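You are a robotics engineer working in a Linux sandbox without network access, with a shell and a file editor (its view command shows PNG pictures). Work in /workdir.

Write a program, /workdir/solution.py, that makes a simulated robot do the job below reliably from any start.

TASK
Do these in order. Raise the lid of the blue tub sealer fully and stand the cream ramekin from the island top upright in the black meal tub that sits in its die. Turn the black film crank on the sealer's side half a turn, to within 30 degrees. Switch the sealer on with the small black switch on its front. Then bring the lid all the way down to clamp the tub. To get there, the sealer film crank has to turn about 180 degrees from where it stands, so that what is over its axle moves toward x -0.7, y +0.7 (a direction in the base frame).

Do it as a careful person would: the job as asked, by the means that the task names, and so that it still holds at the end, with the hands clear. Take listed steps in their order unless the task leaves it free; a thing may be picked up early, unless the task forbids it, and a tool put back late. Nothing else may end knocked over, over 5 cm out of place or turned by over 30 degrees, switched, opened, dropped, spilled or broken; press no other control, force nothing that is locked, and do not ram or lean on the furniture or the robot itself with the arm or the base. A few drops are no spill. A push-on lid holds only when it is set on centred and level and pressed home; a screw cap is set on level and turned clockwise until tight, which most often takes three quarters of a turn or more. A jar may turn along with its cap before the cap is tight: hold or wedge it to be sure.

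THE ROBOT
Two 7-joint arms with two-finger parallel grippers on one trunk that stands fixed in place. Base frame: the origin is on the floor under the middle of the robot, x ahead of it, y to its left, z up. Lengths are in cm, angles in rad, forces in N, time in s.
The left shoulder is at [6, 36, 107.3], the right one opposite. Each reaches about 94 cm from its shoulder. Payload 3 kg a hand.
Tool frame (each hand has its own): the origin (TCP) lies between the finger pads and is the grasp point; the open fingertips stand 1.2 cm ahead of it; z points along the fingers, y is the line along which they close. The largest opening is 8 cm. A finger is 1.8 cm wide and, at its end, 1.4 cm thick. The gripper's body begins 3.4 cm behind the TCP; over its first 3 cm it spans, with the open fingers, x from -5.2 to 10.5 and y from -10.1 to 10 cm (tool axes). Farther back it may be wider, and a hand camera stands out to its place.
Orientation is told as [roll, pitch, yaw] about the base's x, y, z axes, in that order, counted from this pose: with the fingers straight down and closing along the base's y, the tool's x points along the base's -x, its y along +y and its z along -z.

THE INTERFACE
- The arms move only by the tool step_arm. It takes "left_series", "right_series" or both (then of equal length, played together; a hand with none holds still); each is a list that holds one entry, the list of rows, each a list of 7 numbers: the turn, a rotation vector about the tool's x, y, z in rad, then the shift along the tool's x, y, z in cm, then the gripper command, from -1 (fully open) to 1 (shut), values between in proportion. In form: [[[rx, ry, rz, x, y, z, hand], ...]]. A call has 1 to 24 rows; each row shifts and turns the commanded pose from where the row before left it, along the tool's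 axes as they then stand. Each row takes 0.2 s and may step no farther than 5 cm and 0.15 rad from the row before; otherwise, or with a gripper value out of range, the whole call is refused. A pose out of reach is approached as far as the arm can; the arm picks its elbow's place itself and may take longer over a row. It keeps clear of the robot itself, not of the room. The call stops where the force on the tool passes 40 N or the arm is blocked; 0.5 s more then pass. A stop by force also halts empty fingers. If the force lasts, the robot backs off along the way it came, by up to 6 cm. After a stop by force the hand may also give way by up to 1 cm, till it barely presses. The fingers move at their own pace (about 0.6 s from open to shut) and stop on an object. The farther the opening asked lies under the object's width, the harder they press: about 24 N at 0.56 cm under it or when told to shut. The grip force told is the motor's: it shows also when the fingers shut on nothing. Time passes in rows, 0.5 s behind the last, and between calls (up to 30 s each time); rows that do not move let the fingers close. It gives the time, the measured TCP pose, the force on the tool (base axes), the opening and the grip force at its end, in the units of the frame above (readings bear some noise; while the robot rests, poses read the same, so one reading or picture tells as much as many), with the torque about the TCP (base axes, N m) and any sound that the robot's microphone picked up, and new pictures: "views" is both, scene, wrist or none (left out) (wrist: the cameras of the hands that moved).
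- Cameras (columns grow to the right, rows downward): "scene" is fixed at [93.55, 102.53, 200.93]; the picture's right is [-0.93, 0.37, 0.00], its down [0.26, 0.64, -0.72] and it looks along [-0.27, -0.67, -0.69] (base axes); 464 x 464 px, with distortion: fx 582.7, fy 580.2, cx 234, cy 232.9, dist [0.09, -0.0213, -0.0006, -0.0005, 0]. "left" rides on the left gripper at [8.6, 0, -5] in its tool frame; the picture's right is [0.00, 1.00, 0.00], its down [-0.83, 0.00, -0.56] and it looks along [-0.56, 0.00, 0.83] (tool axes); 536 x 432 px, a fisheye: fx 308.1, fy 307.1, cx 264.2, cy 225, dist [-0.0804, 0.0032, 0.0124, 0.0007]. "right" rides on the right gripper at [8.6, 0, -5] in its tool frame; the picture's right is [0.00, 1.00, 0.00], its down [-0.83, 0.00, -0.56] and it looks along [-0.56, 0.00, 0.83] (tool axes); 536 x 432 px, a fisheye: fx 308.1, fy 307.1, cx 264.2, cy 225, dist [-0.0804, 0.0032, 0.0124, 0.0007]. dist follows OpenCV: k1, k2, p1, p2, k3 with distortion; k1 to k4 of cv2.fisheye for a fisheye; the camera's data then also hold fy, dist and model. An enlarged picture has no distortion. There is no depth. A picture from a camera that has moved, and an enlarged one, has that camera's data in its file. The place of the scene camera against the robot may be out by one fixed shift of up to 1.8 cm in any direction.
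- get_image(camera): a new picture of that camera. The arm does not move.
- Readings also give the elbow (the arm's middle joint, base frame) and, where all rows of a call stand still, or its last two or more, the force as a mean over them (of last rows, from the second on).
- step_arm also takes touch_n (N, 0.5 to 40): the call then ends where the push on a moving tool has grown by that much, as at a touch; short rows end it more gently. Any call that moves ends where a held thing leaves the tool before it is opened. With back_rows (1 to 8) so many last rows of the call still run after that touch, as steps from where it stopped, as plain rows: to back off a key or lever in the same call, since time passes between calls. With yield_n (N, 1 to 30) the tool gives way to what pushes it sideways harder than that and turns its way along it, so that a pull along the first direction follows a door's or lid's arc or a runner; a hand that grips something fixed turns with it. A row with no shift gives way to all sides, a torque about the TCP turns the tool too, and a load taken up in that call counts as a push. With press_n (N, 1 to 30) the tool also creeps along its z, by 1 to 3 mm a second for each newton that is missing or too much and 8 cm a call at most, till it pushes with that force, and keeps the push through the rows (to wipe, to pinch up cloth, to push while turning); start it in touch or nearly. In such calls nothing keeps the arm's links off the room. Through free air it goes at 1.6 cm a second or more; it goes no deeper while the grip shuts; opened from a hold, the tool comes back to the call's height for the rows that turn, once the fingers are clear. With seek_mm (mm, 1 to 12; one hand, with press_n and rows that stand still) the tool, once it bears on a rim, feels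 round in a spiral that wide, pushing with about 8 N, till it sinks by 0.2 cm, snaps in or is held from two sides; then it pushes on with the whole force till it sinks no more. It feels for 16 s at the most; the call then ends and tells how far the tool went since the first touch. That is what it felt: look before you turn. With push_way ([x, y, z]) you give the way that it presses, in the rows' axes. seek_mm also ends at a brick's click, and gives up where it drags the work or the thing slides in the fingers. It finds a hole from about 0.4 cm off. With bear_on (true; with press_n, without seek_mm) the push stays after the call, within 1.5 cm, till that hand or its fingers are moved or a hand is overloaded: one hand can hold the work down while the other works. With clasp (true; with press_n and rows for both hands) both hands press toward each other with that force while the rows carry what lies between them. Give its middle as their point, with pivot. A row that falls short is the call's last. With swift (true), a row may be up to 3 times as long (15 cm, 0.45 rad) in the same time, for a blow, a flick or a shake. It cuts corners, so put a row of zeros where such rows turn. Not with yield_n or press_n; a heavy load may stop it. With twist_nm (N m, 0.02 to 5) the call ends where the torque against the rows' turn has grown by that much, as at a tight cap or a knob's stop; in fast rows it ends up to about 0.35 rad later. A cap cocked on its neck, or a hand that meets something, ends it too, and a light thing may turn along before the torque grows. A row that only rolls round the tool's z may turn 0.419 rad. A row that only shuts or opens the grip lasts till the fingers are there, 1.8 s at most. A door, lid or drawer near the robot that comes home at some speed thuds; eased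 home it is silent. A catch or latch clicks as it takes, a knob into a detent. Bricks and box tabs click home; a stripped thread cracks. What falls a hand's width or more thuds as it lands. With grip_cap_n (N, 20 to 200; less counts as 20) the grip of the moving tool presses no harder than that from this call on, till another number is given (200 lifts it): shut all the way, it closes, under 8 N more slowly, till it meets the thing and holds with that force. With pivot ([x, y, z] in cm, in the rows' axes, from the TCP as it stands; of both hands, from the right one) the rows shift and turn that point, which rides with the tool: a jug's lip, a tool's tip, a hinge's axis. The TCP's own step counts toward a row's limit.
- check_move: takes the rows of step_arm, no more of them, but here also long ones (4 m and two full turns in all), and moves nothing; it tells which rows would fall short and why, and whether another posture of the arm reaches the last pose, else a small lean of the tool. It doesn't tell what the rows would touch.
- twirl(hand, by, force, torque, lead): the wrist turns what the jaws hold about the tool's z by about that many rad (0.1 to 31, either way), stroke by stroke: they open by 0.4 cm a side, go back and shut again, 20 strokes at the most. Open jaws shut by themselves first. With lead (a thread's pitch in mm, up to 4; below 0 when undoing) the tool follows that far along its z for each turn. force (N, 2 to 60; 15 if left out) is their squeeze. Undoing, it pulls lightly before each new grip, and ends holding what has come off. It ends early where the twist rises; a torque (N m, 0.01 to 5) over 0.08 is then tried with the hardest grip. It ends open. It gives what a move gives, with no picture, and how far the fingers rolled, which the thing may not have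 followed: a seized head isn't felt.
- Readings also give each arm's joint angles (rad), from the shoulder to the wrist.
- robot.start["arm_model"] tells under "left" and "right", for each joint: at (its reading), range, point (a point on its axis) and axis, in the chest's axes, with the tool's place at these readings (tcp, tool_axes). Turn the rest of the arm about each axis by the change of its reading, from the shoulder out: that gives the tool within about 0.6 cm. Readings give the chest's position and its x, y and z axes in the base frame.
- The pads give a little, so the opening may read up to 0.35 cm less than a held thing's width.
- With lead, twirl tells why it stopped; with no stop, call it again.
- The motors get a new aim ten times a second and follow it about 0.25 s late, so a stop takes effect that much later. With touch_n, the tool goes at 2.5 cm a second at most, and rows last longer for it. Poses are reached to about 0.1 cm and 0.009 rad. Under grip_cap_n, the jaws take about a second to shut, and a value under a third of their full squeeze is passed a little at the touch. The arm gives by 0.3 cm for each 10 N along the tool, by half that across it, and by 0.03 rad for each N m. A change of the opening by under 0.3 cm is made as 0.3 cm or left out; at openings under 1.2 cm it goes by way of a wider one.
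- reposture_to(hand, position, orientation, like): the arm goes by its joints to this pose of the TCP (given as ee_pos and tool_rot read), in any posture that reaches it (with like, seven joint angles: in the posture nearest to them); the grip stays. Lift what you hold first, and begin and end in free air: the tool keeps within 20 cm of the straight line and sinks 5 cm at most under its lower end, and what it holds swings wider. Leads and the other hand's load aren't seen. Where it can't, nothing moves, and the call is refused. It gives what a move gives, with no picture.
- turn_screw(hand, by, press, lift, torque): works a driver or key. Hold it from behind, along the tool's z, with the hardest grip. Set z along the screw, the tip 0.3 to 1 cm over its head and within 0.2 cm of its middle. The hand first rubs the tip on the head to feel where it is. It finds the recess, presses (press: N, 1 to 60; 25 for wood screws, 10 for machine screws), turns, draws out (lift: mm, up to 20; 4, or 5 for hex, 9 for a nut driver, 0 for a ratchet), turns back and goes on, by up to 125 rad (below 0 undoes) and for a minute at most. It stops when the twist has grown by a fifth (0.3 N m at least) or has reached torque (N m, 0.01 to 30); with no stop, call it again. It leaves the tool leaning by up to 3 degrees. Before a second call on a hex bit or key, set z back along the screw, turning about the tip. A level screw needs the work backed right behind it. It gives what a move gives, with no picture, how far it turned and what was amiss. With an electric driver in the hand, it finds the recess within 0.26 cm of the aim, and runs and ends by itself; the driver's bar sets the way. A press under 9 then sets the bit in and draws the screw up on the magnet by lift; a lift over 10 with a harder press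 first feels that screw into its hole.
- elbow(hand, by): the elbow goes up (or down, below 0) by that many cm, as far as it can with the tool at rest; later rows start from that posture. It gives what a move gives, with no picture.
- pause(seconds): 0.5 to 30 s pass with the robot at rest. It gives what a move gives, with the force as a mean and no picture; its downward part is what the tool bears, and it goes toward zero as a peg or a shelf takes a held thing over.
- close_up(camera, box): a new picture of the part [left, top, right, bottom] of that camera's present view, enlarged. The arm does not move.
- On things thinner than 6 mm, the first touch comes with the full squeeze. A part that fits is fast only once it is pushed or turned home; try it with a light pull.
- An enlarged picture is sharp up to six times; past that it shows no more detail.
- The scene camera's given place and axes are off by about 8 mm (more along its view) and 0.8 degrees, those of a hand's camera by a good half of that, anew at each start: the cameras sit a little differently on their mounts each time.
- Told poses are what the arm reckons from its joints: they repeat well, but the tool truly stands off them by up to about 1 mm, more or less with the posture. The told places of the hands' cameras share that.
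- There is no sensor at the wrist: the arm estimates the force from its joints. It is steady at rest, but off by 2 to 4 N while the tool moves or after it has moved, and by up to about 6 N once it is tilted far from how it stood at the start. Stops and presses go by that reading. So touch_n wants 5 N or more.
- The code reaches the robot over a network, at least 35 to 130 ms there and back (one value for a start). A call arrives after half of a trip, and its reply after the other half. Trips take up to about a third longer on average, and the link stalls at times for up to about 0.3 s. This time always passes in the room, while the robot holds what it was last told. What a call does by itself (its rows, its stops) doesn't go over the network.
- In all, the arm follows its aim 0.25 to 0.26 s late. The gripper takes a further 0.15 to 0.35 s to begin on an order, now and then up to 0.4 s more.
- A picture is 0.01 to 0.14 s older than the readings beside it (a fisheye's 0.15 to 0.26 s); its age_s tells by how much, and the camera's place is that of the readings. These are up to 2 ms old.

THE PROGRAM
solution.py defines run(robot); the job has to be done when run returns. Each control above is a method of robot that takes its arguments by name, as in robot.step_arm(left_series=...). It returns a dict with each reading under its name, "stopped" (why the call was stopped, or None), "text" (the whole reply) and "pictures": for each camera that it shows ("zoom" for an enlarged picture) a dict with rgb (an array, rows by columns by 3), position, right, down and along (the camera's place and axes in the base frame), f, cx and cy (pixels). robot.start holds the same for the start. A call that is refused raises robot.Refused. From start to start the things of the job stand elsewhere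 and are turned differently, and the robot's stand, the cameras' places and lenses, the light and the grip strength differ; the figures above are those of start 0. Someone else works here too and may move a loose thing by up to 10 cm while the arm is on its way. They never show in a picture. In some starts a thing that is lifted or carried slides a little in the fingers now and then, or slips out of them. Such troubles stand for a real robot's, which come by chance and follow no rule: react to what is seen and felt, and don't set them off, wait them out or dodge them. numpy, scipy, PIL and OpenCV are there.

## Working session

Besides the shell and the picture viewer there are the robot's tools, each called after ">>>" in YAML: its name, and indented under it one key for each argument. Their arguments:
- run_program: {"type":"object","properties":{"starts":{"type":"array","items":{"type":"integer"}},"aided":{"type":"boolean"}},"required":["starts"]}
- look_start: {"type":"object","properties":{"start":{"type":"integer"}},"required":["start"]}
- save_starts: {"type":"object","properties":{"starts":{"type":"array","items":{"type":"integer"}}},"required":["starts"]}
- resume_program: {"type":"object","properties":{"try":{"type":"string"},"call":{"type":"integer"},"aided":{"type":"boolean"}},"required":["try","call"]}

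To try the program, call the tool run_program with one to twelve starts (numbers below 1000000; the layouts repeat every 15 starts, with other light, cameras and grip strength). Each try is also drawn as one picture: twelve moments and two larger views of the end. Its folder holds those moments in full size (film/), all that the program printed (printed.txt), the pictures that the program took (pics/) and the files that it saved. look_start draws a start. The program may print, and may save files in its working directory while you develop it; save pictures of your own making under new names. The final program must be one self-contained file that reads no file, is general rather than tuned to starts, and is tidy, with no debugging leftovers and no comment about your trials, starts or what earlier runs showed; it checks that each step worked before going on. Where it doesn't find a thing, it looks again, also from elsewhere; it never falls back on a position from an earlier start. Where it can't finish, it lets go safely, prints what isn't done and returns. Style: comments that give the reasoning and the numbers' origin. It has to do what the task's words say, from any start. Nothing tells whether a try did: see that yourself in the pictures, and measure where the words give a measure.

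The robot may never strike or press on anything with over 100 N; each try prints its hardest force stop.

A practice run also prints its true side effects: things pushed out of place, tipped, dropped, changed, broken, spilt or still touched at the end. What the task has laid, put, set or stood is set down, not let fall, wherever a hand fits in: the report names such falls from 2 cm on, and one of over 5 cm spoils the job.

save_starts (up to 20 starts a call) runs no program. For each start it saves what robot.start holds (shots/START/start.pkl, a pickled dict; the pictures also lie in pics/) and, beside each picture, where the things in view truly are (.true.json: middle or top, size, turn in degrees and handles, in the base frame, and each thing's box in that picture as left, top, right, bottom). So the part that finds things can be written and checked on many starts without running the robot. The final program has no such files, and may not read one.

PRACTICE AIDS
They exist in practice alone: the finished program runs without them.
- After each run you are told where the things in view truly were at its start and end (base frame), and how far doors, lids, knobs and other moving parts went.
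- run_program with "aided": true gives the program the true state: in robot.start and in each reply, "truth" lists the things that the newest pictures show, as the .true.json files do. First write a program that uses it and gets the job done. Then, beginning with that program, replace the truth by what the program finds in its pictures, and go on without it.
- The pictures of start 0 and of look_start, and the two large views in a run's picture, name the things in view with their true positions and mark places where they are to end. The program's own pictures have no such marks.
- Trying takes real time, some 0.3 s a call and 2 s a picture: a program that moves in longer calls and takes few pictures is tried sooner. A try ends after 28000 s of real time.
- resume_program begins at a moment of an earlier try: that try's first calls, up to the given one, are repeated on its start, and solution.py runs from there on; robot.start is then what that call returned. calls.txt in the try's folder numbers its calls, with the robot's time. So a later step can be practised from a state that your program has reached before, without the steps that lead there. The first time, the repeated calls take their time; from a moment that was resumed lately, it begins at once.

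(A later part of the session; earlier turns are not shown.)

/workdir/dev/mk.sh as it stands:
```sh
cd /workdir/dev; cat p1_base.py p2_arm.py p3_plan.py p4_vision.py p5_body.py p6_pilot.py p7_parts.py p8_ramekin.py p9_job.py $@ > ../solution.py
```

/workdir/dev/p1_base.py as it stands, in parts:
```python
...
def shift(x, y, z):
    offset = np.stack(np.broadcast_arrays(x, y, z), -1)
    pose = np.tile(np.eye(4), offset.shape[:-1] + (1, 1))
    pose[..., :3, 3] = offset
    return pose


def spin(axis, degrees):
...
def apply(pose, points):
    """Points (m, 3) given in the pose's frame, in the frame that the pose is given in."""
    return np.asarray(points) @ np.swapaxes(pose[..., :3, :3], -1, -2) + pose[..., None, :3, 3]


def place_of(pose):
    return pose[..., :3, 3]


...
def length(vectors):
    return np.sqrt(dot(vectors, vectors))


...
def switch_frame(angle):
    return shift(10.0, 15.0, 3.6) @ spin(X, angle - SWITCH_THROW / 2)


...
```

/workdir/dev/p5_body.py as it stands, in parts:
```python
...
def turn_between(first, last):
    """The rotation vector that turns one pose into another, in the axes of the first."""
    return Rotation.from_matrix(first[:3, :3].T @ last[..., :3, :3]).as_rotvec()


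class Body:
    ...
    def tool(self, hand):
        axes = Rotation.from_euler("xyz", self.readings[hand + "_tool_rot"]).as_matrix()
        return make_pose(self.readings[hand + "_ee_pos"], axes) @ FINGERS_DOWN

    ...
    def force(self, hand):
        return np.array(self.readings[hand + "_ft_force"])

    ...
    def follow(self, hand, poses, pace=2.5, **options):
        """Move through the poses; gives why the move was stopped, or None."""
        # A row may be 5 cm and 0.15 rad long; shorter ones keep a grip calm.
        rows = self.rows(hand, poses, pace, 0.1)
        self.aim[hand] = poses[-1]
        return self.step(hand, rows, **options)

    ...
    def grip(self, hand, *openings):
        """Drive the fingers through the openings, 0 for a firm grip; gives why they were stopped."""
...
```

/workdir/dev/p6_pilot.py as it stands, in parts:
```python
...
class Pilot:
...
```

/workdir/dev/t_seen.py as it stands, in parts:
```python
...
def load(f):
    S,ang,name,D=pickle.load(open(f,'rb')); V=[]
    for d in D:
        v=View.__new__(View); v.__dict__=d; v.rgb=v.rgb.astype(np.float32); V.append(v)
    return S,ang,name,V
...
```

```bash
cd /workdir; grep -n "stopped\|MISS" runs/015_start13/log.txt | grep -v "changed by as much" | cut -c1-250; sed -n '/STEP wind_film/,/STEP switch/p' runs/015_start13/log.txt | grep -v " pic " | cut -c1-170; echo; sed -n '/STEP switch_on/,/STEP clamp/p' runs/015_start11/log.txt | cut -c1-130
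```

```text
17:23 step r t 36.5 at [ 2.11 -7.25 39.55] F [ 0.5  0.8 -1.1] w 1.57 i14 dq 0.09 gap 6.7 m 0.32 ['stopped in row 8 (right hand): the force on the tool passed its limit at 40 N (the readings are from after the stop); the commande']
71:MISS the crank has not made half a turn
113:136 step r t 206.1 at [ 1.87 16.47 13.53] F [-1.4 -1.7  1.8] w 1.57 i14 dq 0.09 gap 5.6 m 0.91 ['heard: click', 'stopped in row 1 (right hand): the force on the tool passed its limit at 40 N (the readings are from after the stop); the commande']
STEP wind_film cpu 10
61 step l t 99.8 at [-24.27 -10.23  12.42] F [-3.   0.8  1.3] w 3.65  
BEGIN left score 2.42 best 2.42 choice 615 len 14 {'lid': (85.3), 'crank': 0.0, 'switch': 0.0}
62 step l t 103.2 at [-18.16 -13.72  12.37] F [-0.8  0.3  2.3] w 3.65 i2 dq 0.01 gap 7.1 m 0.35 
63 step l t 105.2 at [-18.15 -13.76  12.49] F [-1.6 -0.   7.9] w 1.79 i2 dq 0.01 gap 7.1 m 0.35 
64 step l t 107.8 at [-18.16 -11.47  11.28] F [-0.1 -4.4 -3.5] w 1.79 i6 dq 0.04 gap 5.7 m 0.44 
65 step l t 110.3 at [-18.17 -10.69   8.92] F [ -4.9 -13.7   0.4] w 1.79 i11 dq 0.02 gap 4.8 m 0.37 
66 step l t 111.2 at [-18.17 -10.69   8.94] F [-7.  -4.7  5.7] w 1.79 i11 dq 0.03 gap 4.8 m 0.37 
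67 step l t 113.0 at [-18.17 -10.69   8.94] F [-1.7 -1.7  3.6] w 3.58 i11 dq 0.03 gap 4.8 m 0.37 
68 step l t 114.3 at [-24.11 -10.69   5.45] F [-1.2  0.5  3.1] w 3.58 i13 dq 0.03 gap 10.5 m 0.38 
SEEN crank 92.0 felt 93.7 1
BEGIN left score 2.03 best 2.03 choice 508 len 14 {'lid': (85.3), 'crank': (93.7), 'switch': 0.0}
75 step l t 122.9 at [-18.19 -10.33   8.81] F [-1.2 -0.3  4.5] w 3.58 i2 dq 0.07 gap 7.2 m 0.37 
76 step l t 125.0 at [-18.21 -10.3    8.82] F [-0.5  0.4  4.2] w 1.79 i2 dq 0.07 gap 7.2 m 0.36 
77 step l t 126.6 at [-18.21 -10.91   6.75] F [-1.1  7.5 10.8] w 1.79 i6 dq 0.11 gap 7.1 m 0.44 
78 step l t 128.1 at [-18.22 -12.64   5.32] F [ 0.9 22.6 -2.5] w 1.79 i11 dq 0.13 gap 7.2 m 0.34 
79 step l t 128.9 at [-18.22 -12.64   5.32] F [-1.8 -0.   4.3] w 1.79 i11 dq 0.13 gap 7.2 m 0.34 
80 step l t 130.1 at [-18.22 -12.65   5.31] F [-2.3 -0.6  4.4] w 3.58 i11 dq 0.13 gap 7.2 m 0.34 
81 step l t 131.4 at [-25.02 -12.7    7.14] F [-0.9  0.1  3.9] w 3.58 i13 dq 0.15 gap 10.0 m 0.23 
SEEN crank 172.0 felt 164.4 1
MISS the crank has not made half a turn
BEGIN left score 2.66 best 2.66 choice 474 len 7 {'lid': (85.3), 'crank': (164.4), 'switch': 0.0}
86 step l t 137.0 at [-18.22 -12.81   5.7 ] F [-2.1 -0.2  1.8] w 3.58 i2 dq 0.10 gap 7.3 m 0.37 
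87 step l t 139.4 at [-18.22 -12.79   5.72] F [-1.5 -0.6  1.5] w 1.76 i2 dq 0.10 gap 7.3 m 0.37 
88 step l t 140.8 at [-18.22 -13.71   5.5 ] F [-1.8 -1.6  2.9] w 1.76 i4 dq 0.12 gap 7.3 m 0.36 
89 step l t 141.5 at [-18.22 -13.71   5.5 ] F [-0.   1.1  3.4] w 1.76 i4 dq 0.12 gap 7.3 m 0.36 
90 step l t 142.5 at [-18.22 -13.7    5.51] F [-0.6  1.7  3.4] w 3.58 i4 dq 0.12 gap 7.3 m 0.36 
91 step l t 143.8 at [-24.97 -14.22   7.25] F [-0.3 -0.5  1.7] w 3.58 i6 dq 0.15 gap 7.2 m 0.30 
SEEN crank 188.0 felt 180.3 1
STEP switch_on cpu 16

STEP switch_on cpu 9
93 step l t 143.8 at [ 9.98 19.18  9.89] F [ 2.4 -0.2  1.2] w 2.58  
BEGIN left score 2.49 best 2.49 choice 119 len 9 {'lid': (84.9), 'crank': (180.0), 'switch': 0.0}
94 step l t 147.2 at [10.01 17.    3.22] F [ 3.5  0.2 -0.8] w 2.58 i2 dq 0.06 gap 6.0 m 0.61 
95 step l t 148.9 at [10.05 17.02  3.21] F [ 7.2 -0.2 -0.8] w 1.19 i2 dq 0.06 gap 6.0 m 0.61 
96 step l t 150.3 at [10.05 17.03  3.23] F [  8.3  -2.2 -15.9] w 1.19 i2 dq 0.06 gap 6.0 m 0.61 
97 step l t 151.7 at [10.07 17.07  3.32] F [ 11.5   0.9 -27.9] w 1.2 i2 dq 0.06 gap 5.9 m 0.61 
98 step l t 152.5 at [10.07 17.09  3.39] F [ 11.    2.9 -29. ] w 1.2 i2 dq 0.06 gap 6.0 m 0.60 
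99 step l t 153.2 at [10.07 17.12  3.53] F [ 10.7   4.5 -30.3] w 1.2 i3 dq 0.07 gap 6.1 m 0.60 
100 step l t 154.0 at [10.07 17.18  3.73] F [  7.7   7.9 -28.7] w 1.2 i3 dq 0.07 gap 6.3 m 0.61 
101 step l t 154.8 at [10.06 17.19  3.96] F [  7.    9.1 -27.1] w 1.2 i4 dq 0.07 gap 6.3 m 0.60 
102 step l t 155.5 at [10.07 17.21  4.07] F [  6.9  12.2 -28.3] w 1.2 i4 dq 0.07 gap 6.4 m 0.60 
103 step l t 156.3 at [10.05 17.2   4.11] F [ 2.4  2.5 -2.3] w 1.19 i4 dq 0.08 gap 6.4 m 0.59 
104 step l t 157.5 at [10.05 17.19  4.12] F [ 3.4  0.5 -1.3] w 2.58 i4 dq 0.08 gap 6.2 m 0.59 ['heard: click']
105 step l t 158.9 at [10.11 19.12 10.79] F [ 2.8 -0.8 -1.3] w 2.58 i8 dq 0.06 gap 11.3 m 0.55 
106 pic left [(([-0.1,  3.3,  8.9]), 0)] {'r lid': 85.0, 'crank': 178.6, 'witch': 0.1}
107 pic scene [(([-0.1,  3.3,  8.9]), 0)] {'r lid': 85.0, 'crank': 178.6, 'witch': 0.1}
SEEN switch 0.0 felt 25.4 1
110 step l t 162.2 at [ 5.92 27.01 20.97] F [1.1 1.9 0. ] w 8.0  
BEGIN left score 2.96 best 2.96 choice 106 len 1 {'lid': (84.9), 'crank': (180.0), 'switch': 0.0}
111 pic left [(([-0.1,  3.3,  8.9]), 0)] {'r lid': 85.0, 'crank': 178.6, 'witch': 0.1}
SEEN switch 0.0 felt 0.0 2
BEGIN right score 2.4 best 2.4 choice 276 len 1 {'lid': (84.9), 'crank': (180.0), 'switch': 0.0}
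118 pic right [(([-0.1,  3.3,  8.9]), 0)] {'r lid': 85.0, 'crank': 178.6, 'witch': 0.1}
SEEN switch 0.0 felt 0.0 3
MISS the display does not light up
125 step l t 186.1 at [ 9.98 19.16  9.87] F [ 2.5  1.  -1.5] w 2.61  
BEGIN left score 2.51 best 2.51 choice 119 len 9 {'lid': (84.9), 'crank': (180.0), 'switch': 0.0}
126 step l t 189.5 at [10.   17.03  3.22] F [1.6 1.4 0.1] w 2.61 i2 dq 0.01 gap 6.0 m 0.65 
127 step l t 191.3 at [10.05 17.04  3.19] F [6.9 0.9 0.3] w 1.19 i2 dq 0.01 gap 6.1 m 0.64 
128 step l t 192.7 at [10.05 17.04  3.2 ] F [  8.9  -2.8 -10.9] w 1.19 i2 dq 0.01 gap 6.1 m 0.64 
129 step l t 194.2 at [10.05 17.07  3.28] F [ 13.5  -0.3 -24.6] w 1.19 i2 dq 0.01 gap 6.0 m 0.63 
130 step l t 195.0 at [10.05 17.09  3.33] F [ 13.8   0.9 -26.3] w 1.19 i2 dq 0.02 gap 6.0 m 0.63 
131 step l t 195.8 at [10.05 17.1   3.4 ] F [ 13.7   2.8 -27.5] w 1.19 i2 dq 0.02 gap 6.1 m 0.63 
132 step l t 196.6 at [10.06 17.14  3.5 ] F [ 12.8   5.7 -28.3] w 1.19 i3 dq 0.02 gap 6.1 m 0.63 
133 step l t 197.3 at [10.04 17.15  3.65] F [ 11.3   8.1 -28. ] w 1.2 i3 dq 0.02 gap 6.2 m 0.64 
134 step l t 198.1 at [10.06 17.2   3.93] F [ 10.6  10.8 -27.1] w 1.19 i4 dq 0.02 gap 6.3 m 0.63 
135 step l t 198.9 at [10.06 17.2   3.94] F [2.4 2.2 0. ] w 1.19 i4 dq 0.02 gap 6.4 m 0.62 
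136 step l t 200.0 at [10.06 17.2   3.96] F [2.4 1.3 0. ] w 2.58 i4 dq 0.02 gap 6.3 m 0.62 ['heard: click']
137 step l t 201.4 at [10.06 19.2  10.58] F [ 2.1  0.8 -1.8] w 2.58 i0 dq 0.04 gap 11.4 m 0.58 
138 pic left [(([-0.1,  3.3,  8.9]), 0)] {'r lid': 85.0, 'crank': 178.6, 'witch': 0.2}
139 pic scene [(([-0.1,  3.3,  8.9]), 0)] {'r lid': 85.0, 'crank': 178.6, 'witch': 0.2}
SEEN switch 0.0 felt 21.7 1
142 step l t 204.6 at [ 4.33 26.64 21.51] F [1.8 1.7 1. ] w 7.96  
BEGIN left score 2.96 best 2.96 choice 245 len 1 {'lid': (84.9), 'crank': (180.0), 'switch': 0.0}
143 pic left [(([-0.1,  3.3,  8.9]), 0)] {'r lid': 85.0, 'crank': 178.6, 'witch': 0.2}
SEEN switch 0.0 felt 0.0 2
BEGIN left score 2.39 best 2.39 choice 333 len 1 {'lid': (84.9), 'crank': (180.0), 'switch': 0.0}
149 pic left [(([-0.1,  3.3,  8.9]), 0)] {'r lid': 85.0, 'crank': 178.6, 'witch': 0.2}
SEEN switch 0.0 felt 0.0 3
MISS the display does not light up
155 step l t 220.5 at [ 9.96 19.17  9.9 ] F [2.2 0.8 0.5] w 2.62  
BEGIN left score 2.48 best 2.48 choice 119 len 9 {'lid': (84.9), 'crank': (180.0), 'switch': 0.0}
156 step l t 223.8 at [ 9.98 17.05  3.27] F [1.1 2.2 0.2] w 2.62 i2 dq 0.06 gap 6.0 m 0.61 
157 step l t 225.6 at [10.06 17.09  3.29] F [4.3 3.1 0.5] w 1.19 i2 dq 0.06 gap 6.0 m 0.61 
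158 step l t 227.0 at [10.06 17.09  3.31] F [  7.3  -2.8 -15.5] w 1.19 i2 dq 0.06 gap 5.9 m 0.61 
159 step l t 228.3 at [10.06 17.11  3.38] F [  9.8   1.  -26.8] w 1.19 i2 dq 0.07 gap 6.0 m 0.60 
160 step l t 229.1 at [10.07 17.17  3.55] F [  7.6   5.  -27.5] w 1.2 i3 dq 0.07 gap 6.2 m 0.61 
161 step l t 229.9 at [10.05 17.18  3.67] F [  8.2   6.1 -27.9] w 1.19 i3 dq 0.07 gap 6.2 m 0.60 
162 step l t 230.7 at [10.05 17.25  4.  ] F [  5.8   8.6 -25.4] w 1.2 i4 dq 0.07 gap 6.5 m 0.60 
163 step l t 231.4 at [10.06 17.26  4.13] F [  5.3  11.7 -25.1] w 1.2 i4 dq 0.07 gap 6.5 m 0.60 
164 step l t 232.2 at [10.07 17.16  4.76] F [  5.9   9.7 -17.5] w 1.2 i6 dq 0.07 gap 6.8 m 0.60 
165 step l t 233.0 at [10.05 17.12  5.03] F [ 1.2 -0.4  3.1] w 1.19 i6 dq 0.07 gap 7.0 m 0.60 
166 step l t 234.1 at [10.08 17.15  4.84] F [3.1 1.7 1. ] w 2.58 i6 dq 0.07 gap 6.8 m 0.59 ['heard: click']
167 step l t 235.5 at [10.08 19.15 11.54] F [ 0.7  1.1 -0.5] w 2.58 i8 dq 0.06 gap 11.4 m 0.55 
168 pic left [(([-0.1,  3.3,  8.9]), 0)] {'r lid': 85.0, 'crank': 178.6, 'witch': 49.9}
169 pic scene [(([-0.1,  3.3,  8.9]), 0)] {'r lid': 85.0, 'crank': 178.6, 'witch': 49.9}
SEEN switch 50.0 felt 43.8 1
STEP clamp_lid cpu 10
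```

```bash
cd /workdir && sed -n '12,21p;98,116p' runs/015_start13/log.txt | cut -c1-330; cat > dev/t_sum.py <<'E'
import sys,re,glob,numpy as np
for d in sys.argv[1:]:
    L=open(d+'/log.txt').read().split('STEP '); out=[]
    for sec in L[2:]:
        name=sec.split()[0]
        F=[np.linalg.norm(np.array(m.split(),float)) for m in re.findall(r'F \[([^\]]*)\]',sec)]
        if name!='clear_hands': out.append(f'{name[:6]} {max(F,default=0):.0f}'+'!'*sec.count('passed its limit')+'B'*sec.count('blocked')+'L'*sec.count('left the tool')+'M'*sec.count('MISS'))
    t=open(d+'/log.txt').read(); e=re.findall(r'sealer error (.*)',t)
    print(d.split('/')[-1],'|'.join(out),*e,'mingap',min(map(float,re.findall(r'gap (-?[\d.]+)',t)),default=0),'dq',max(map(float,re.findall(r'dq (-?[\d.]+)',t)),default=0),'cpu',re.findall(r'cpu (\d+)',t)[-1])
E
python3 dev/t_sum.py runs/014* runs/015*
```

```text
BEGIN right score 2.09 best 2.09 choice 286 len 17 {'lid': 3.0, 'crank': 0.0, 'switch': 0.0}
19 step r t 26.4 at [ 1.93 16.78 14.89] F [-1.1  0.6  0.4] w 3.58 i2 dq 0.06 gap 6.3 m 0.95 
20 step r t 28.4 at [ 1.97 16.57 14.77] F [ 1.1 -6.5  0.5] w 1.57 i2 dq 0.06 gap 6.3 m 0.96 
21 step r t 31.4 at [ 2.02  9.93 31.02] F [-2.9 10.4 -2.8] w 1.57 i8 dq 0.11 gap 11.5 m 0.92 
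22 step r t 34.4 at [ 2.12 -6.08 39.43] F [4.  7.1 5.4] w 1.57 i14 dq 0.08 gap 7.9 m 0.36 
23 step r t 36.5 at [ 2.11 -7.25 39.55] F [ 0.5  0.8 -1.1] w 1.57 i14 dq 0.09 gap 6.7 m 0.32 ['stopped in row 8 (right hand): the force on the tool passed its limit at 40 N (the readings are from after the stop); the commande']
24 step r t 37.2 at [ 2.11 -7.25 39.55] F [ 0.4  0.4 -1.1] w 1.57 i14 dq 0.09 gap 6.7 m 0.32 
25 step r t 38.4 at [ 2.11 -7.25 39.55] F [ 0.8  0.  -0.8] w 3.58 i14 dq 0.09 gap 6.7 m 0.32 
26 step r t 39.7 at [  2.06 -13.06  43.42] F [ 0.  -1.  -0.5] w 3.58 i16 dq 0.07 gap 4.6 m 0.38 
27 pic right [(([-15.6,  28.6,   2.1]), 0)] {'r lid': 85.0, 'crank': -0.0, 'witch': -0.0}
SEEN switch 50.0 felt 65.4 1
STEP clamp_lid cpu 16
124 step r t 188.2 at [  2.02 -12.82  43.47] F [-1.  -1.5 -0.8] w 3.62  
BEGIN right score 2.02 best 2.02 choice 286 len 17 {'lid': (85.3), 'crank': (180.3), 'switch': (65.4)}
125 step r t 191.6 at [ 2.01 -7.17 39.42] F [-1.2 -1.3 -0.8] w 3.62 i2 dq 0.00 gap 7.0 m 0.33 
126 step r t 193.7 at [ 2.01 -7.12 39.48] F [-1.2 -1.1  0. ] w 1.57 i2 dq 0.01 gap 7.0 m 0.33 
127 step r t 196.7 at [ 1.9   9.31 31.54] F [-1.1 -5.5  0.3] w 1.57 i8 dq 0.02 gap 3.5 m 0.92 
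128 step r t 199.7 at [ 1.86 16.5  14.87] F [-2.  -7.9  2.4] w 1.57 i14 dq 0.08 gap 3.4 m 0.96 
129 step r t 200.4 at [ 1.86 16.54 14.69] F [-2.1 -7.7  2.9] w 1.57 i14 dq 0.08 gap 6.1 m 0.95 
130 step r t 201.2 at [ 1.88 16.51 14.62] F [-1.5 -8.9  5.3] w 1.57 i14 dq 0.08 gap 6.1 m 0.95 
131 step r t 202.0 at [ 1.88 16.52 14.53] F [-1.3 -9.8  9.3] w 1.57 i14 dq 0.08 gap 6.1 m 0.94 
132 step r t 202.7 at [ 1.88 16.51 14.48] F [ -1.1 -11.4  13. ] w 1.57 i14 dq 0.08 gap 6.0 m 0.93 
133 step r t 203.5 at [ 1.87 16.53 14.4 ] F [ -1.3 -12.6  17.3] w 1.57 i14 dq 0.08 gap 5.9 m 0.93 
134 step r t 204.2 at [ 1.86 16.53 14.34] F [ -0.8 -13.6  20.7] w 1.57 i14 dq 0.09 gap 5.8 m 0.91 
135 step r t 205.0 at [ 1.88 16.52 14.29] F [ -0.9 -13.8  23. ] w 1.57 i14 dq 0.09 gap 5.8 m 0.91 
136 step r t 206.1 at [ 1.87 16.47 13.53] F [-1.4 -1.7  1.8] w 1.57 i14 dq 0.09 gap 5.6 m 0.91 ['heard: click', 'stopped in row 1 (right hand): the force on the tool passed its limit at 40 N (the readings are from after the stop); the commande']
137 step r t 206.9 at [ 1.87 16.47 13.52] F [-1.  -1.3  2.5] w 1.57 i14 dq 0.09 gap 5.6 m 0.91 
138 step r t 208.0 at [ 1.87 16.49 13.41] F [-0.9 -0.3  0.9] w 3.58 i14 dq 0.09 gap 5.6 m 0.91 
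139 step r t 209.3 at [ 1.85 20.07 19.47] F [-0.3 -1.2  1.4] w 3.58 i16 dq 0.11 gap 4.2 m 0.55 
014_start13 raise_ 12|load_r 1MMMMM [-0.08  0.19 -0.07 -0.31] mingap 4.6 dq 0.09 cpu 6
014_start2 raise_ 12|load_r 3|wind_f 5|switch 18|clamp_ 21 [-0.07  0.14 -0.08  0.34] mingap 1.1 dq 0.21 cpu 10
014_start3 raise_ 8|load_r 3|wind_f 6|switch 23|clamp_ 20 [-0.09  0.19  0.02 -0.09] mingap 3.0 dq 0.22 cpu 15
014_start5 raise_ 11|load_r 3|wind_f 17|switch 19|clamp_ 22 [ 0.15  0.01 -0.18 -0.08] mingap 3.0 dq 0.27 cpu 11
014_start6 raise_ 14|load_r 3|wind_f 10|switch 16|clamp_ 24 [-0.02  0.13  0.1   0.25] mingap 3.0 dq 0.2 cpu 11
014_start7 raise_ 15|load_r 4|wind_f 10|switch 4MMMMM [ 0.03 -0.02  0.03  0.15] mingap 2.9 dq 0.13 cpu 9
015_start10 raise_ 11|load_r 2|wind_f 5|switch 18|clamp_ 18 [-0.05  0.04  0.04  0.16] mingap 4.8 dq 0.22 cpu 11
015_start11 raise_ 13|load_r 6|wind_f 10|switch 32MM|clamp_ 22 [-0.11 -0.15  0.03 -0.11] mingap 0.6 dq 0.18 cpu 11
015_start12 raise_ 13|load_r 3|wind_f 8|switch 39|clamp_ 28 [ 0.1  -0.17 -0.02 -0.24] mingap 3.5 dq 0.18 cpu 12
015_start13 raise_ 11!|load_r 2|wind_f 23M|switch 20|clamp_ 27! [-0.07  0.26 -0.1  -0.38] mingap 1.9 dq 0.15 cpu 17
015_start14 raise_ 13|load_r 3|wind_f 9|switch 20|clamp_ 26 [ 0.19  0.17 -0.15  0.49] mingap 3.1 dq 0.13 cpu 11
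015_start7 raise_ 13|load_r 4|wind_f 9|switch 22|clamp_ 25 [ 0.   -0.03  0.    0.12] mingap 1.3 dq 0.25 cpu 10
015_start8 raise_ 9|load_r 4|wind_f 8|switch 32|clamp_ 22 [ 0.01  0.    0.03 -0.16] mingap 4.1 dq 0.17 cpu 10
015_start9 raise_ 13|load_r 2|wind_f 13|switch 25|clamp_ 26 [ 0.17 -0.09 -0.01  0.32] mingap 3.0 dq 0.11 cpu 9
```

```bash
cd /workdir && sed -n '/STEP switch_on/,/STEP clamp/p' runs/015_start12/log.txt | cut -c1-120; python3 - <<'E'
import pickle,numpy as np
S=pickle.load(open('/workdir/runs/015_start12/sealer.pkl','rb'))[0]
open('/workdir/dev/e7.py','w').write('''
S0=np.array(%r)
def run(robot):
    body=Body(robot); body.readings.setdefault('pictures',{}); pilot=Pilot(body); pilot.sealer=S0; pilot.doubt=0; pilot.loaded=True
    pilot.angles.update(lid=85,crank=180); h='right'; body.opening[h]=2.6
    def pose(a,r,pitch,depth=0.5):
        p=apply(switch_frame(a),[(0,r,0)])[0]
        return S0@shift(*p)@spin(X,90+pitch)@spin(Z,270)@spin(X,SL)@shift(0,0,-depth)
    T=np.linalg.inv(S0)@body.tool(h); print(np.round(T,2))
    SL=min(range(-15,16,5),key=lambda s:length(turn_between(T,spin(X,162)@spin(Z,270)@spin(X,s)))); print(SL)
    for name,r,p0,p1,cap,depth in (('base',2.05,72,72,200,.5),('cap',2.05,72,72,20,.5),('r2.5',2.5,72,72,200,.5),('r2.9',2.9,72,72,200,.5),('rot',2.05,62,78,200,.5),('shallow',2.3,72,72,200,1.0)):
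        body.follow(h,[pose(0,r,p0,7)]); body.follow(h,[pose(0,r,p0,depth)],touch_n=10,grip_cap_n=cap)
        b=place_of(body.tool(h)); body.grip(h,2.0,1.6,1.2,0); off=shift(*place_of(body.tool(h))-b); out=[]; c=body.clicks
        g=body.readings[h+'_grip_force']
        for a in range(8,100,6):
            st=body.follow(h,[off@shift(0,0,max(a-40,0)*r/57.3)@pose(min(a,40),r,p0+(p1-p0)*np.clip((a-14)/30,0,1),depth)],0.25)
            z=(np.linalg.inv(S0)@body.tool(h))[2,3]; out.append(f'{z:.2f}:{length(body.force(h)):.0f}')
            if st or body.clicks>c or z>pose(42,r,p1,depth)[2,3]-S0[2,3]: break
        print(name,'grip',g,*out,st)
        body.follow(h,[body.tool(h)]); body.grip(h,2.6); body.follow(h,[pose(50,r,72,4)])
        # back to off
        body.follow(h,[pose(50,2.6,72,0.5)],touch_n=10); body.grip(h,2.0,1.6,1.2,0)
        body.follow(h,[pose(a,2.6,72,0.5) for a in (40,30,20,10,0,-8)],0.25); body.follow(h,[body.tool(h)]); body.grip(h,2.6); body.follow(h,[pose(0,2.6,72,7)])
        print('  truth',[t['now'] for t in robot.get_image(camera=h).get('truth',[]) if t['name'].startswith('tub sealer p')])
''' % S.tolist())
E
sh dev/mk.sh e7.py
```

```text
STEP switch_on cpu 10
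100 step r t 159.5 at [ 8.68 18.63  9.87] F [-2.3  2.   0.2] w 2.57  
BEGIN right score 1.07 best 1.07 choice 129 len 9 {'lid': (85.1), 'crank': (180.3), 'switch': 0.0}
101 step r t 162.9 at [ 9.86 16.99  3.25] F [-1.1  2.3  0.9] w 2.57 i2 dq 0.02 gap 5.2 m 0.27 
102 step r t 164.9 at [ 9.78 16.97  3.23] F [-3.5  0.4  0.7] w 1.27 i2 dq 0.02 gap 5.2 m 0.28 
103 step r t 166.3 at [ 9.79 16.98  3.25] F [ -1.2  -0.9 -16.8] w 1.27 i2 dq 0.02 gap 5.1 m 0.28 
104 step r t 167.7 at [ 9.79 17.03  3.38] F [  1.1   5.1 -32.6] w 1.27 i2 dq 0.03 gap 5.2 m 0.29 
105 step r t 168.4 at [ 9.75 17.07  3.6 ] F [ -0.1   6.7 -32.9] w 1.3 i3 dq 0.03 gap 5.5 m 0.28 
106 step r t 169.2 at [ 9.76 17.09  3.82] F [ -1.    9.1 -33.7] w 1.27 i3 dq 0.04 gap 5.4 m 0.27 
107 step r t 170.0 at [ 9.76 17.09  3.87] F [  1.7  11.3 -35. ] w 1.27 i4 dq 0.04 gap 5.6 m 0.27 
108 step r t 170.8 at [ 9.74 17.09  3.95] F [  1.5  12.8 -36.4] w 1.27 i4 dq 0.04 gap 5.5 m 0.27 
109 step r t 171.5 at [ 9.72 16.73  5.54] F [ -7.9   4.8 -12.2] w 1.33 i6 dq 0.03 gap 6.4 m 0.28 ['heard: click']
110 step r t 172.3 at [ 9.72 16.73  5.55] F [-5.   0.3 -9.6] w 1.3 i6 dq 0.03 gap 6.4 m 0.28 
111 step r t 173.9 at [ 9.73 16.73  5.59] F [ 0.1  1.9 -0.9] w 2.6 i6 dq 0.03 gap 6.5 m 0.27 
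112 step r t 175.2 at [ 8.58 18.36 12.23] F [ 0.4  1.1 -0.7] w 2.6 i8 dq 0.05 gap 12.3 m 0.27 
113 pic right [(([-0.1,  2.9,  8.9]), 0)] {'r lid': 85.0, 'crank': 180.9, 'witch': 50.0}
114 pic scene [(([-0.1,  2.9,  8.9]), 0)] {'r lid': 85.0, 'crank': 180.9, 'witch': 50.0}
SEEN switch 50.0 felt 67.1 1
STEP clamp_lid cpu 11
```

```bash
cd /workdir; ls dev runs | head -100; wc -l dev/p*.py; cat dev/mk.sh; cat dev/e7.py
```

```text
dev:
core.py
dbg.py
e1.py
e2.py
e3.py
e4.py
e5.py
e6.py
e7.py
kin.py
meas.py
mk.sh
mock.py
mont.py
o1.txt
o2.txt
old_job.py
p1_base.py
p2_arm.py
p3_plan.py
p4_vision.py
p5_body.py
p6_job.py
p6_pilot.py
p7_parts.py
p8_ramekin.py
p9_job.py
t_13.py
t_13b.py
t_13c.py
t_cal.py
t_col.py
t_dbg.py
t_fit.py
t_j.py
t_mv.py
t_ov.py
t_ov2.py
t_ov3.py
t_plan.py
t_see.py
t_seen.py
t_sum.py
t_sv.py
t_sv2.py
tt.py
xk.py
xlib.py

runs:
002_start1
003_start1
004_start1
005_start1
006_start8
009_start0
009_start1
009_start12
009_start13
009_start4
009_start9
010_start0
010_start4
011_start0
011_start13
011_start4
012_start13
013_start1
014_start13
014_start2
014_start3
014_start5
014_start6
014_start7
015_start10
015_start11
015_start12
015_start13
015_start14
015_start7
015_start8
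015_start9
  158 dev/p1_base.py
  140 dev/p2_arm.py
  161 dev/p3_plan.py
  233 dev/p4_vision.py
  118 dev/p5_body.py
  159 dev/p6_job.py
  102 dev/p6_pilot.py
  197 dev/p7_parts.py
  134 dev/p8_ramekin.py
  113 dev/p9_job.py
 1515 total
cd /workdir/dev; cat p1_base.py p2_arm.py p3_plan.py p4_vision.py p5_body.py p6_pilot.py p7_parts.py p8_ramekin.py p9_job.py $@ > ../solution.py

S0=np.array([[0.9999909635977511, 0.0042512025170825364, 0.0, 71.1020140928366], [-0.0042512025170825364, 0.9999909635977511, 0.0, -25.170680329359953], [0.0, 0.0, 1.0, 87.98491628886818], [0.0, 0.0, 0.0, 1.0]])
def run(robot):
    body=Body(robot); body.readings.setdefault('pictures',{}); pilot=Pilot(body); pilot.sealer=S0; pilot.doubt=0; pilot.loaded=True
    pilot.angles.update(lid=85,crank=180); h='right'; body.opening[h]=2.6
    def pose(a,r,pitch,depth=0.5):
        p=apply(switch_frame(a),[(0,r,0)])[0]
        return S0@shift(*p)@spin(X,90+pitch)@spin(Z,270)@spin(X,SL)@shift(0,0,-depth)
    T=np.linalg.inv(S0)@body.tool(h); print(np.round(T,2))
    SL=min(range(-15,16,5),key=lambda s:length(turn_between(T,spin(X,162)@spin(Z,270)@spin(X,s)))); print(SL)
    for name,r,p0,p1,cap,depth in (('base',2.05,72,72,200,.5),('cap',2.05,72,72,20,.5),('r2.5',2.5,72,72,200,.5),('r2.9',2.9,72,72,200,.5),('rot',2.05,62,78,200,.5),('shallow',2.3,72,72,200,1.0)):
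        body.follow(h,[pose(0,r,p0,7)]); body.follow(h,[pose(0,r,p0,depth)],touch_n=10,grip_cap_n=cap)
        b=place_of(body.tool(h)); body.grip(h,2.0,1.6,1.2,0); off=shift(*place_of(body.tool(h))-b); out=[]; c=body.clicks
        g=body.readings[h+'_grip_force']
        for a in range(8,100,6):
            st=body.follow(h,[off@shift(0,0,max(a-40,0)*r/57.3)@pose(min(a,40),r,p0+(p1-p0)*np.clip((a-14)/30,0,1),depth)],0.25)
            z=(np.linalg.inv(S0)@body.tool(h))[2,3]; out.append(f'{z:.2f}:{length(body.force(h)):.0f}')
            if st or body.clicks>c or z>pose(42,r,p1,depth)[2,3]-S0[2,3]: break
        print(name,'grip',g,*out,st)
        body.follow(h,[body.tool(h)]); body.grip(h,2.6); body.follow(h,[pose(50,r,72,4)])
        # back to off
        body.follow(h,[pose(50,2.6,72,0.5)],touch_n=10); body.grip(h,2.0,1.6,1.2,0)
        body.follow(h,[pose(a,2.6,72,0.5) for a in (40,30,20,10,0,-8)],0.25); body.follow(h,[body.tool(h)]); body.grip(h,2.6); body.follow(h,[pose(0,2.6,72,7)])
        print('  truth',[t['now'] for t in robot.get_image(camera=h).get('truth',[]) if t['name'].startswith('tub sealer p')])
```

```bash
cd /workdir; cat dev/p1_base.py dev/p6_pilot.py
```

```text
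"""Load a tub sealer: lid up, ramekin in, film crank half a turn, switch on, lid clamped.

The sealer is bolted down, so it is located once, precisely, and its lid, crank and switch
are then worked along their known arcs.  For every move many grasps are tried on a model of
the arms and the room, and the one with the most room to spare is taken.  Every step is
checked by feel and in a picture before the next one begins.

Lengths are in cm and forces in N.  Joint angles are in rad, all other angles in degrees.
A pose is a 4 x 4 matrix.
"""
from collections import namedtuple
from functools import cache
from itertools import combinations

import cv2
import numpy as np
from scipy.ndimage import gaussian_filter, maximum_filter
from scipy.optimize import least_squares
from scipy.spatial.transform import Rotation


class Failure(Exception):
    """A step did not work; the text says why."""


class Miss(Failure):
    """An attempt did not work, but another one may."""


# --------------------------------------------------------------------------------------
# Poses.  Every function broadcasts, so that many candidates are handled at once.
# --------------------------------------------------------------------------------------

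X, Y, Z = 0, 1, 2


def shift(x, y, z):
    offset = np.stack(np.broadcast_arrays(x, y, z), -1)
    pose = np.tile(np.eye(4), offset.shape[:-1] + (1, 1))
    pose[..., :3, 3] = offset
    return pose


def spin(axis, degrees):
    angle = np.radians(degrees)
    pose = np.tile(np.eye(4), np.shape(angle) + (1, 1))
    i, j = (axis + 1) % 3, (axis + 2) % 3
    pose[..., i, i] = pose[..., j, j] = np.cos(angle)
    pose[..., j, i] = np.sin(angle)
    pose[..., i, j] = -np.sin(angle)
    return pose


def make_pose(position, axes):
    pose = shift(*position)
    pose[:3, :3] = axes
    return pose


def apply(pose, points):
    """Points (m, 3) given in the pose's frame, in the frame that the pose is given in."""
    return np.asarray(points) @ np.swapaxes(pose[..., :3, :3], -1, -2) + pose[..., None, :3, 3]


def place_of(pose):
    return pose[..., :3, 3]


def dot(a, b):
    return (a * b).sum(-1)


def length(vectors):
    return np.sqrt(dot(vectors, vectors))


def grid(*values):
    """Every combination of the values, as one flat array for each argument."""
    return [axis.ravel().astype(float) for axis in np.meshgrid(*values, indexing="ij")]


def wrap(degrees):
    return (degrees + 180.0) % 360.0 - 180.0


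def steps(first, last, longest):
    """Evenly spaced values from first to last, no farther apart than longest."""
    return np.linspace(first, last, max(1, int(np.ceil(abs(last - first) / longest))) + 1)


# --------------------------------------------------------------------------------------
# The things of the job, as measured in close-up pictures.
# Sealer frame: origin on the island top under the sealer's middle, x along the lid's hinge
# (the crank is on the -x side), y toward the front, z up.
# --------------------------------------------------------------------------------------

ISLAND_TOP = 88.0                   # base frame; a first guess that the close look refines
LABEL_MIDDLE = (0.0, 11.15, 1.45)   # the yellow label on the lid, lid frame
LABEL_HALF = np.array([5.45, 2.0])
LID_REST, LID_OPEN = 3.0, 85.0      # resting on the tub, and at its back stop; clamped is 0
LID_BAR = (0.0, 26.15, 0.2)         # middle of the handle's bar, lid frame
CRANK_GRIP = (-18.2, 0.0, 3.4)      # 1.1 cm from the end of the 5 cm long grip, crank frame
SWITCH_THROW = 50.0                 # the lever points 25 degrees down when off, 25 up when on
# Switch frame.  The lever is 2.7 cm long; fingers here stay short of what may lie before its end.
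SWITCH_HOLD = (0.0, 2.05, 0.0)
DISPLAY = shift(2.7, 15, 3.65) @ spin(X, -90)       # on the front, z outward
TUB_FLOOR = (0.0, 3.0, 6.9)         # middle of the tub's floor
TUB_RIM = 11.0                      # height of the tub's flange
RAMEKIN_RADIUS, RAMEKIN_HEIGHT, RAMEKIN_WALL = 4.3, 4.0, 0.35
RAMEKIN_TAPER = 8.0                 # its wall leans outward


def lid_frame(angle):
    return shift(0, -9.2, 13.5) @ spin(X, angle)


def crank_frame(angle):
    """Angles count in the asked sense: from the top over the front to the bottom."""
    return shift(0, -13.7, 9.0) @ spin(X, -angle)


def switch_frame(angle):
    return shift(10.0, 15.0, 3.6) @ spin(X, angle - SWITCH_THROW / 2)


# Solids as (lowest corner, highest corner) in the sealer frame.
FIXED_SOLIDS = {
    "island": ((-20.4, -21, -88), (150, 80, 0)),
    "housing": ((-13, -16.3, 0), (13, 15, 6)),
    "die": ((-13.1, -8, 6), (13.1, 11.8, 10.7)),
    "tub flange": ((-9.6, -4.1, 10), (9.6, 10.1, TUB_RIM)),
    "film roll": ((-13.1, -16.4, 6), (13.1, -8.2, 13)),
    "switch": ((9.3, 15, 2), (10.7, 17.8, 5.2)),
    # Flat things (thermometer, cloth) may lie anywhere on the island top.
    "flat things": ((-20.4, 15, 0), (40, 80, 2.9)),
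    # The island beyond the sealer is crowded, with things that get taller farther out.
    "low things": ((14.5, -21, 0), (40, 19, 4.2)),
    "printer": ((18, -21, 0), (40, 10, 12)),
    "socket": ((23, -24, 0), (40, -11, 28)),
    "tall things": ((31, -21, 0), (150, 80, 31)),
}
LID_SOLIDS = {      # lid frame
    "lid": ((-12.2, -0.3, -2.7), (12.2, 21.9, 1.3)),
    "lid bar": ((-6.6, 25.3, -0.7), (6.6, 27.1, 1.1)),
    "near leg": ((-6.6, 21.9, -0.7), (-4.9, 27.1, 1.1)),
    "far leg": ((4.9, 21.9, -0.7), (6.6, 27.1, 1.1)),
}
CRANK_SOLIDS = {    # crank frame
    "crank arm": ((-14.4, -1, -1.6), (-13, 1, 4.2)),
    "crank grip": ((-19.4, -0.9, 2.5), (-14.2, 0.9, 4.3)),
}
RAMEKIN_SOLIDS = {"ramekin": ((-20.4, 15, 0), (40, 80, RAMEKIN_HEIGHT))}     # wherever it is moved
UNKNOWN_ROOM = ((20, -200, 0), (200, 200, 120))     # base frame, until the sealer is found
ROBOT_SOLIDS = {    # base frame
    "platform": ((-25, -51, 0), (18, 51, 74)),
    "mast": ((-23, -4, 74), (-15, 4, 220)),
    "behind": ((-130, -200, 0), (-30, 200, 250)),           # never looked at, so kept out of
}


# --------------------------------------------------------------------------------------
# The pilot keeps what is known of the room, takes the arms safely through it and looks.
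# --------------------------------------------------------------------------------------


class Pilot:
    def __init__(self, body):
        self.body = body
        self.sealer = None          # its frame in the base frame
        self.doubt = 3.0            # how far that frame may be off
        self.angles = {"lid": LID_REST, "crank": 0.0, "switch": 0.0}
        self.loaded = False         # whether the ramekin has left the island
        self.shunned = []           # plans that have gone wrong
        self.first_pictures = body.readings["pictures"]
        self.gains = {camera: grey_gains(picture) for camera, picture in self.first_pictures.items()}
        self.corrections = dict.fromkeys(CAMERAS, np.eye(4))

    def solids(self, **angles):
        """The room as it is now, or as it will be with the parts at the given angles."""
        solids = {name: solid(np.eye(4), box) for name, box in ROBOT_SOLIDS.items()}
        if self.sealer is None:
            return {**solids, "unknown": solid(np.eye(4), UNKNOWN_ROOM)}
        angles = {**self.angles, **angles}
        groups = [(np.eye(4), FIXED_SOLIDS), (np.eye(4), {} if self.loaded else RAMEKIN_SOLIDS),
                  (lid_frame(angles["lid"]), LID_SOLIDS), (crank_frame(angles["crank"]), CRANK_SOLIDS)]
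        return {**solids, **{name: solid(self.sealer @ frame, box, self.doubt)
                             for frame, boxes in groups for name, box in boxes.items()}}

    def parking(self, hand):
        """The folded posture, turned so that the hand keeps away from sealer and other arm."""
        options = np.tile(PARKED, (7, 1))
        options[:, 0] = np.linspace(-0.9, 0.9, 7)
        places = place_of(joint_frames(hand, options)[:, -1])
        away = 2 * length(places - place_of(self.sealer)) + length(places - SHOULDER[OTHER[hand]])
        return options[np.argmax(away)]

    def travel(self, hand, goal):
        """Go to a posture on a clear way; tells whether it was reached."""
        for _ in range(3):
            other = whole_arm_balls(OTHER[hand], self.body.joints(OTHER[hand]))
            route = plan_route(hand, self.body.joints(hand), goal, self.solids(), other,
                               self.body.opening[hand])
            if route is None:
                return False
            if self.body.travel(hand, route):
                return True
        return False

    def park(self, hand):
        goal = self.parking(hand)
        return np.abs(self.body.joints(hand) - goal).max() < 0.15 or self.travel(hand, goal)

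    def plan(self, paths, scenes, opening, touched, costs, hands=HANDS):
        """The plans for either arm to follow one of the paths while the other is parked."""
        plans = []
        for hand in hands:
            other = whole_arm_balls(OTHER[hand], self.parking(OTHER[hand]))
            plans += plan_paths(hand, self.body.joints(hand), other, paths, scenes, opening,
                                touched, costs)
        return sorted(plans, key=lambda plan: -plan.score)

    def shun(self, plan):
        self.shunned.append(plan)

    def is_shunned(self, plan):
        return any(plan.hand == bad.hand and np.abs(plan.joints[0] - bad.joints[0]).max() < 0.3
                   for bad in self.shunned)

    def begin(self, plans, opening):
        """Go to the start of the best plan that the robot itself agrees with; gives that plan."""
        for _ in range(5 if plans else 0):
            plan = next((plan for plan in plans if not self.is_shunned(plan)), plans[0])
            if (self.park(OTHER[plan.hand]) and self.travel(plan.hand, plan.joints[0])
                    and self.body.can_follow(plan.hand, plan.path)):
                self.body.grip(plan.hand, opening)
                return plan
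            self.shun(plan)
        raise Miss("found no clear way for either arm")

    def view(self, camera, picture=None):
        return View(camera, picture or self.body.picture(camera), self.corrections[camera],
                    self.gains[camera])

    def look(self, target, distance, tilts, unlike=(), hands=HANDS):
        """A hand's view of a frame's origin, from a side that is tilted from the frame's z.

        It differs from the views in unlike as much as it can, in direction and in roll.
        """
        side, tilt, roll = grid(range(0, 360, 45), tilts, range(0, 360, 30))
        # The fingers hide the picture's foot, so the target is put 14 degrees over its middle.
        cameras = (target @ spin(Z, side) @ spin(Y, tilt) @ shift(0, 0, distance) @ spin(Z, roll)
                   @ spin(X, 180 - 14))
        poses = cameras @ np.linalg.inv(HAND_CAMERA)
        costs = tilt / 200
        for view in unlike:
            turned = length(turn_between(view.told, cameras))
            moved = length(place_of(cameras) - place_of(view.told)) / distance
            costs = costs + np.exp(-turned**2 / 3) + np.exp(-moved**2 / 0.3)
        plans = self.plan(poses[:, None], [self.solids()], FULL_OPENING, (), costs, hands)
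        return self.view(self.begin(plans, FULL_OPENING).hand)
```

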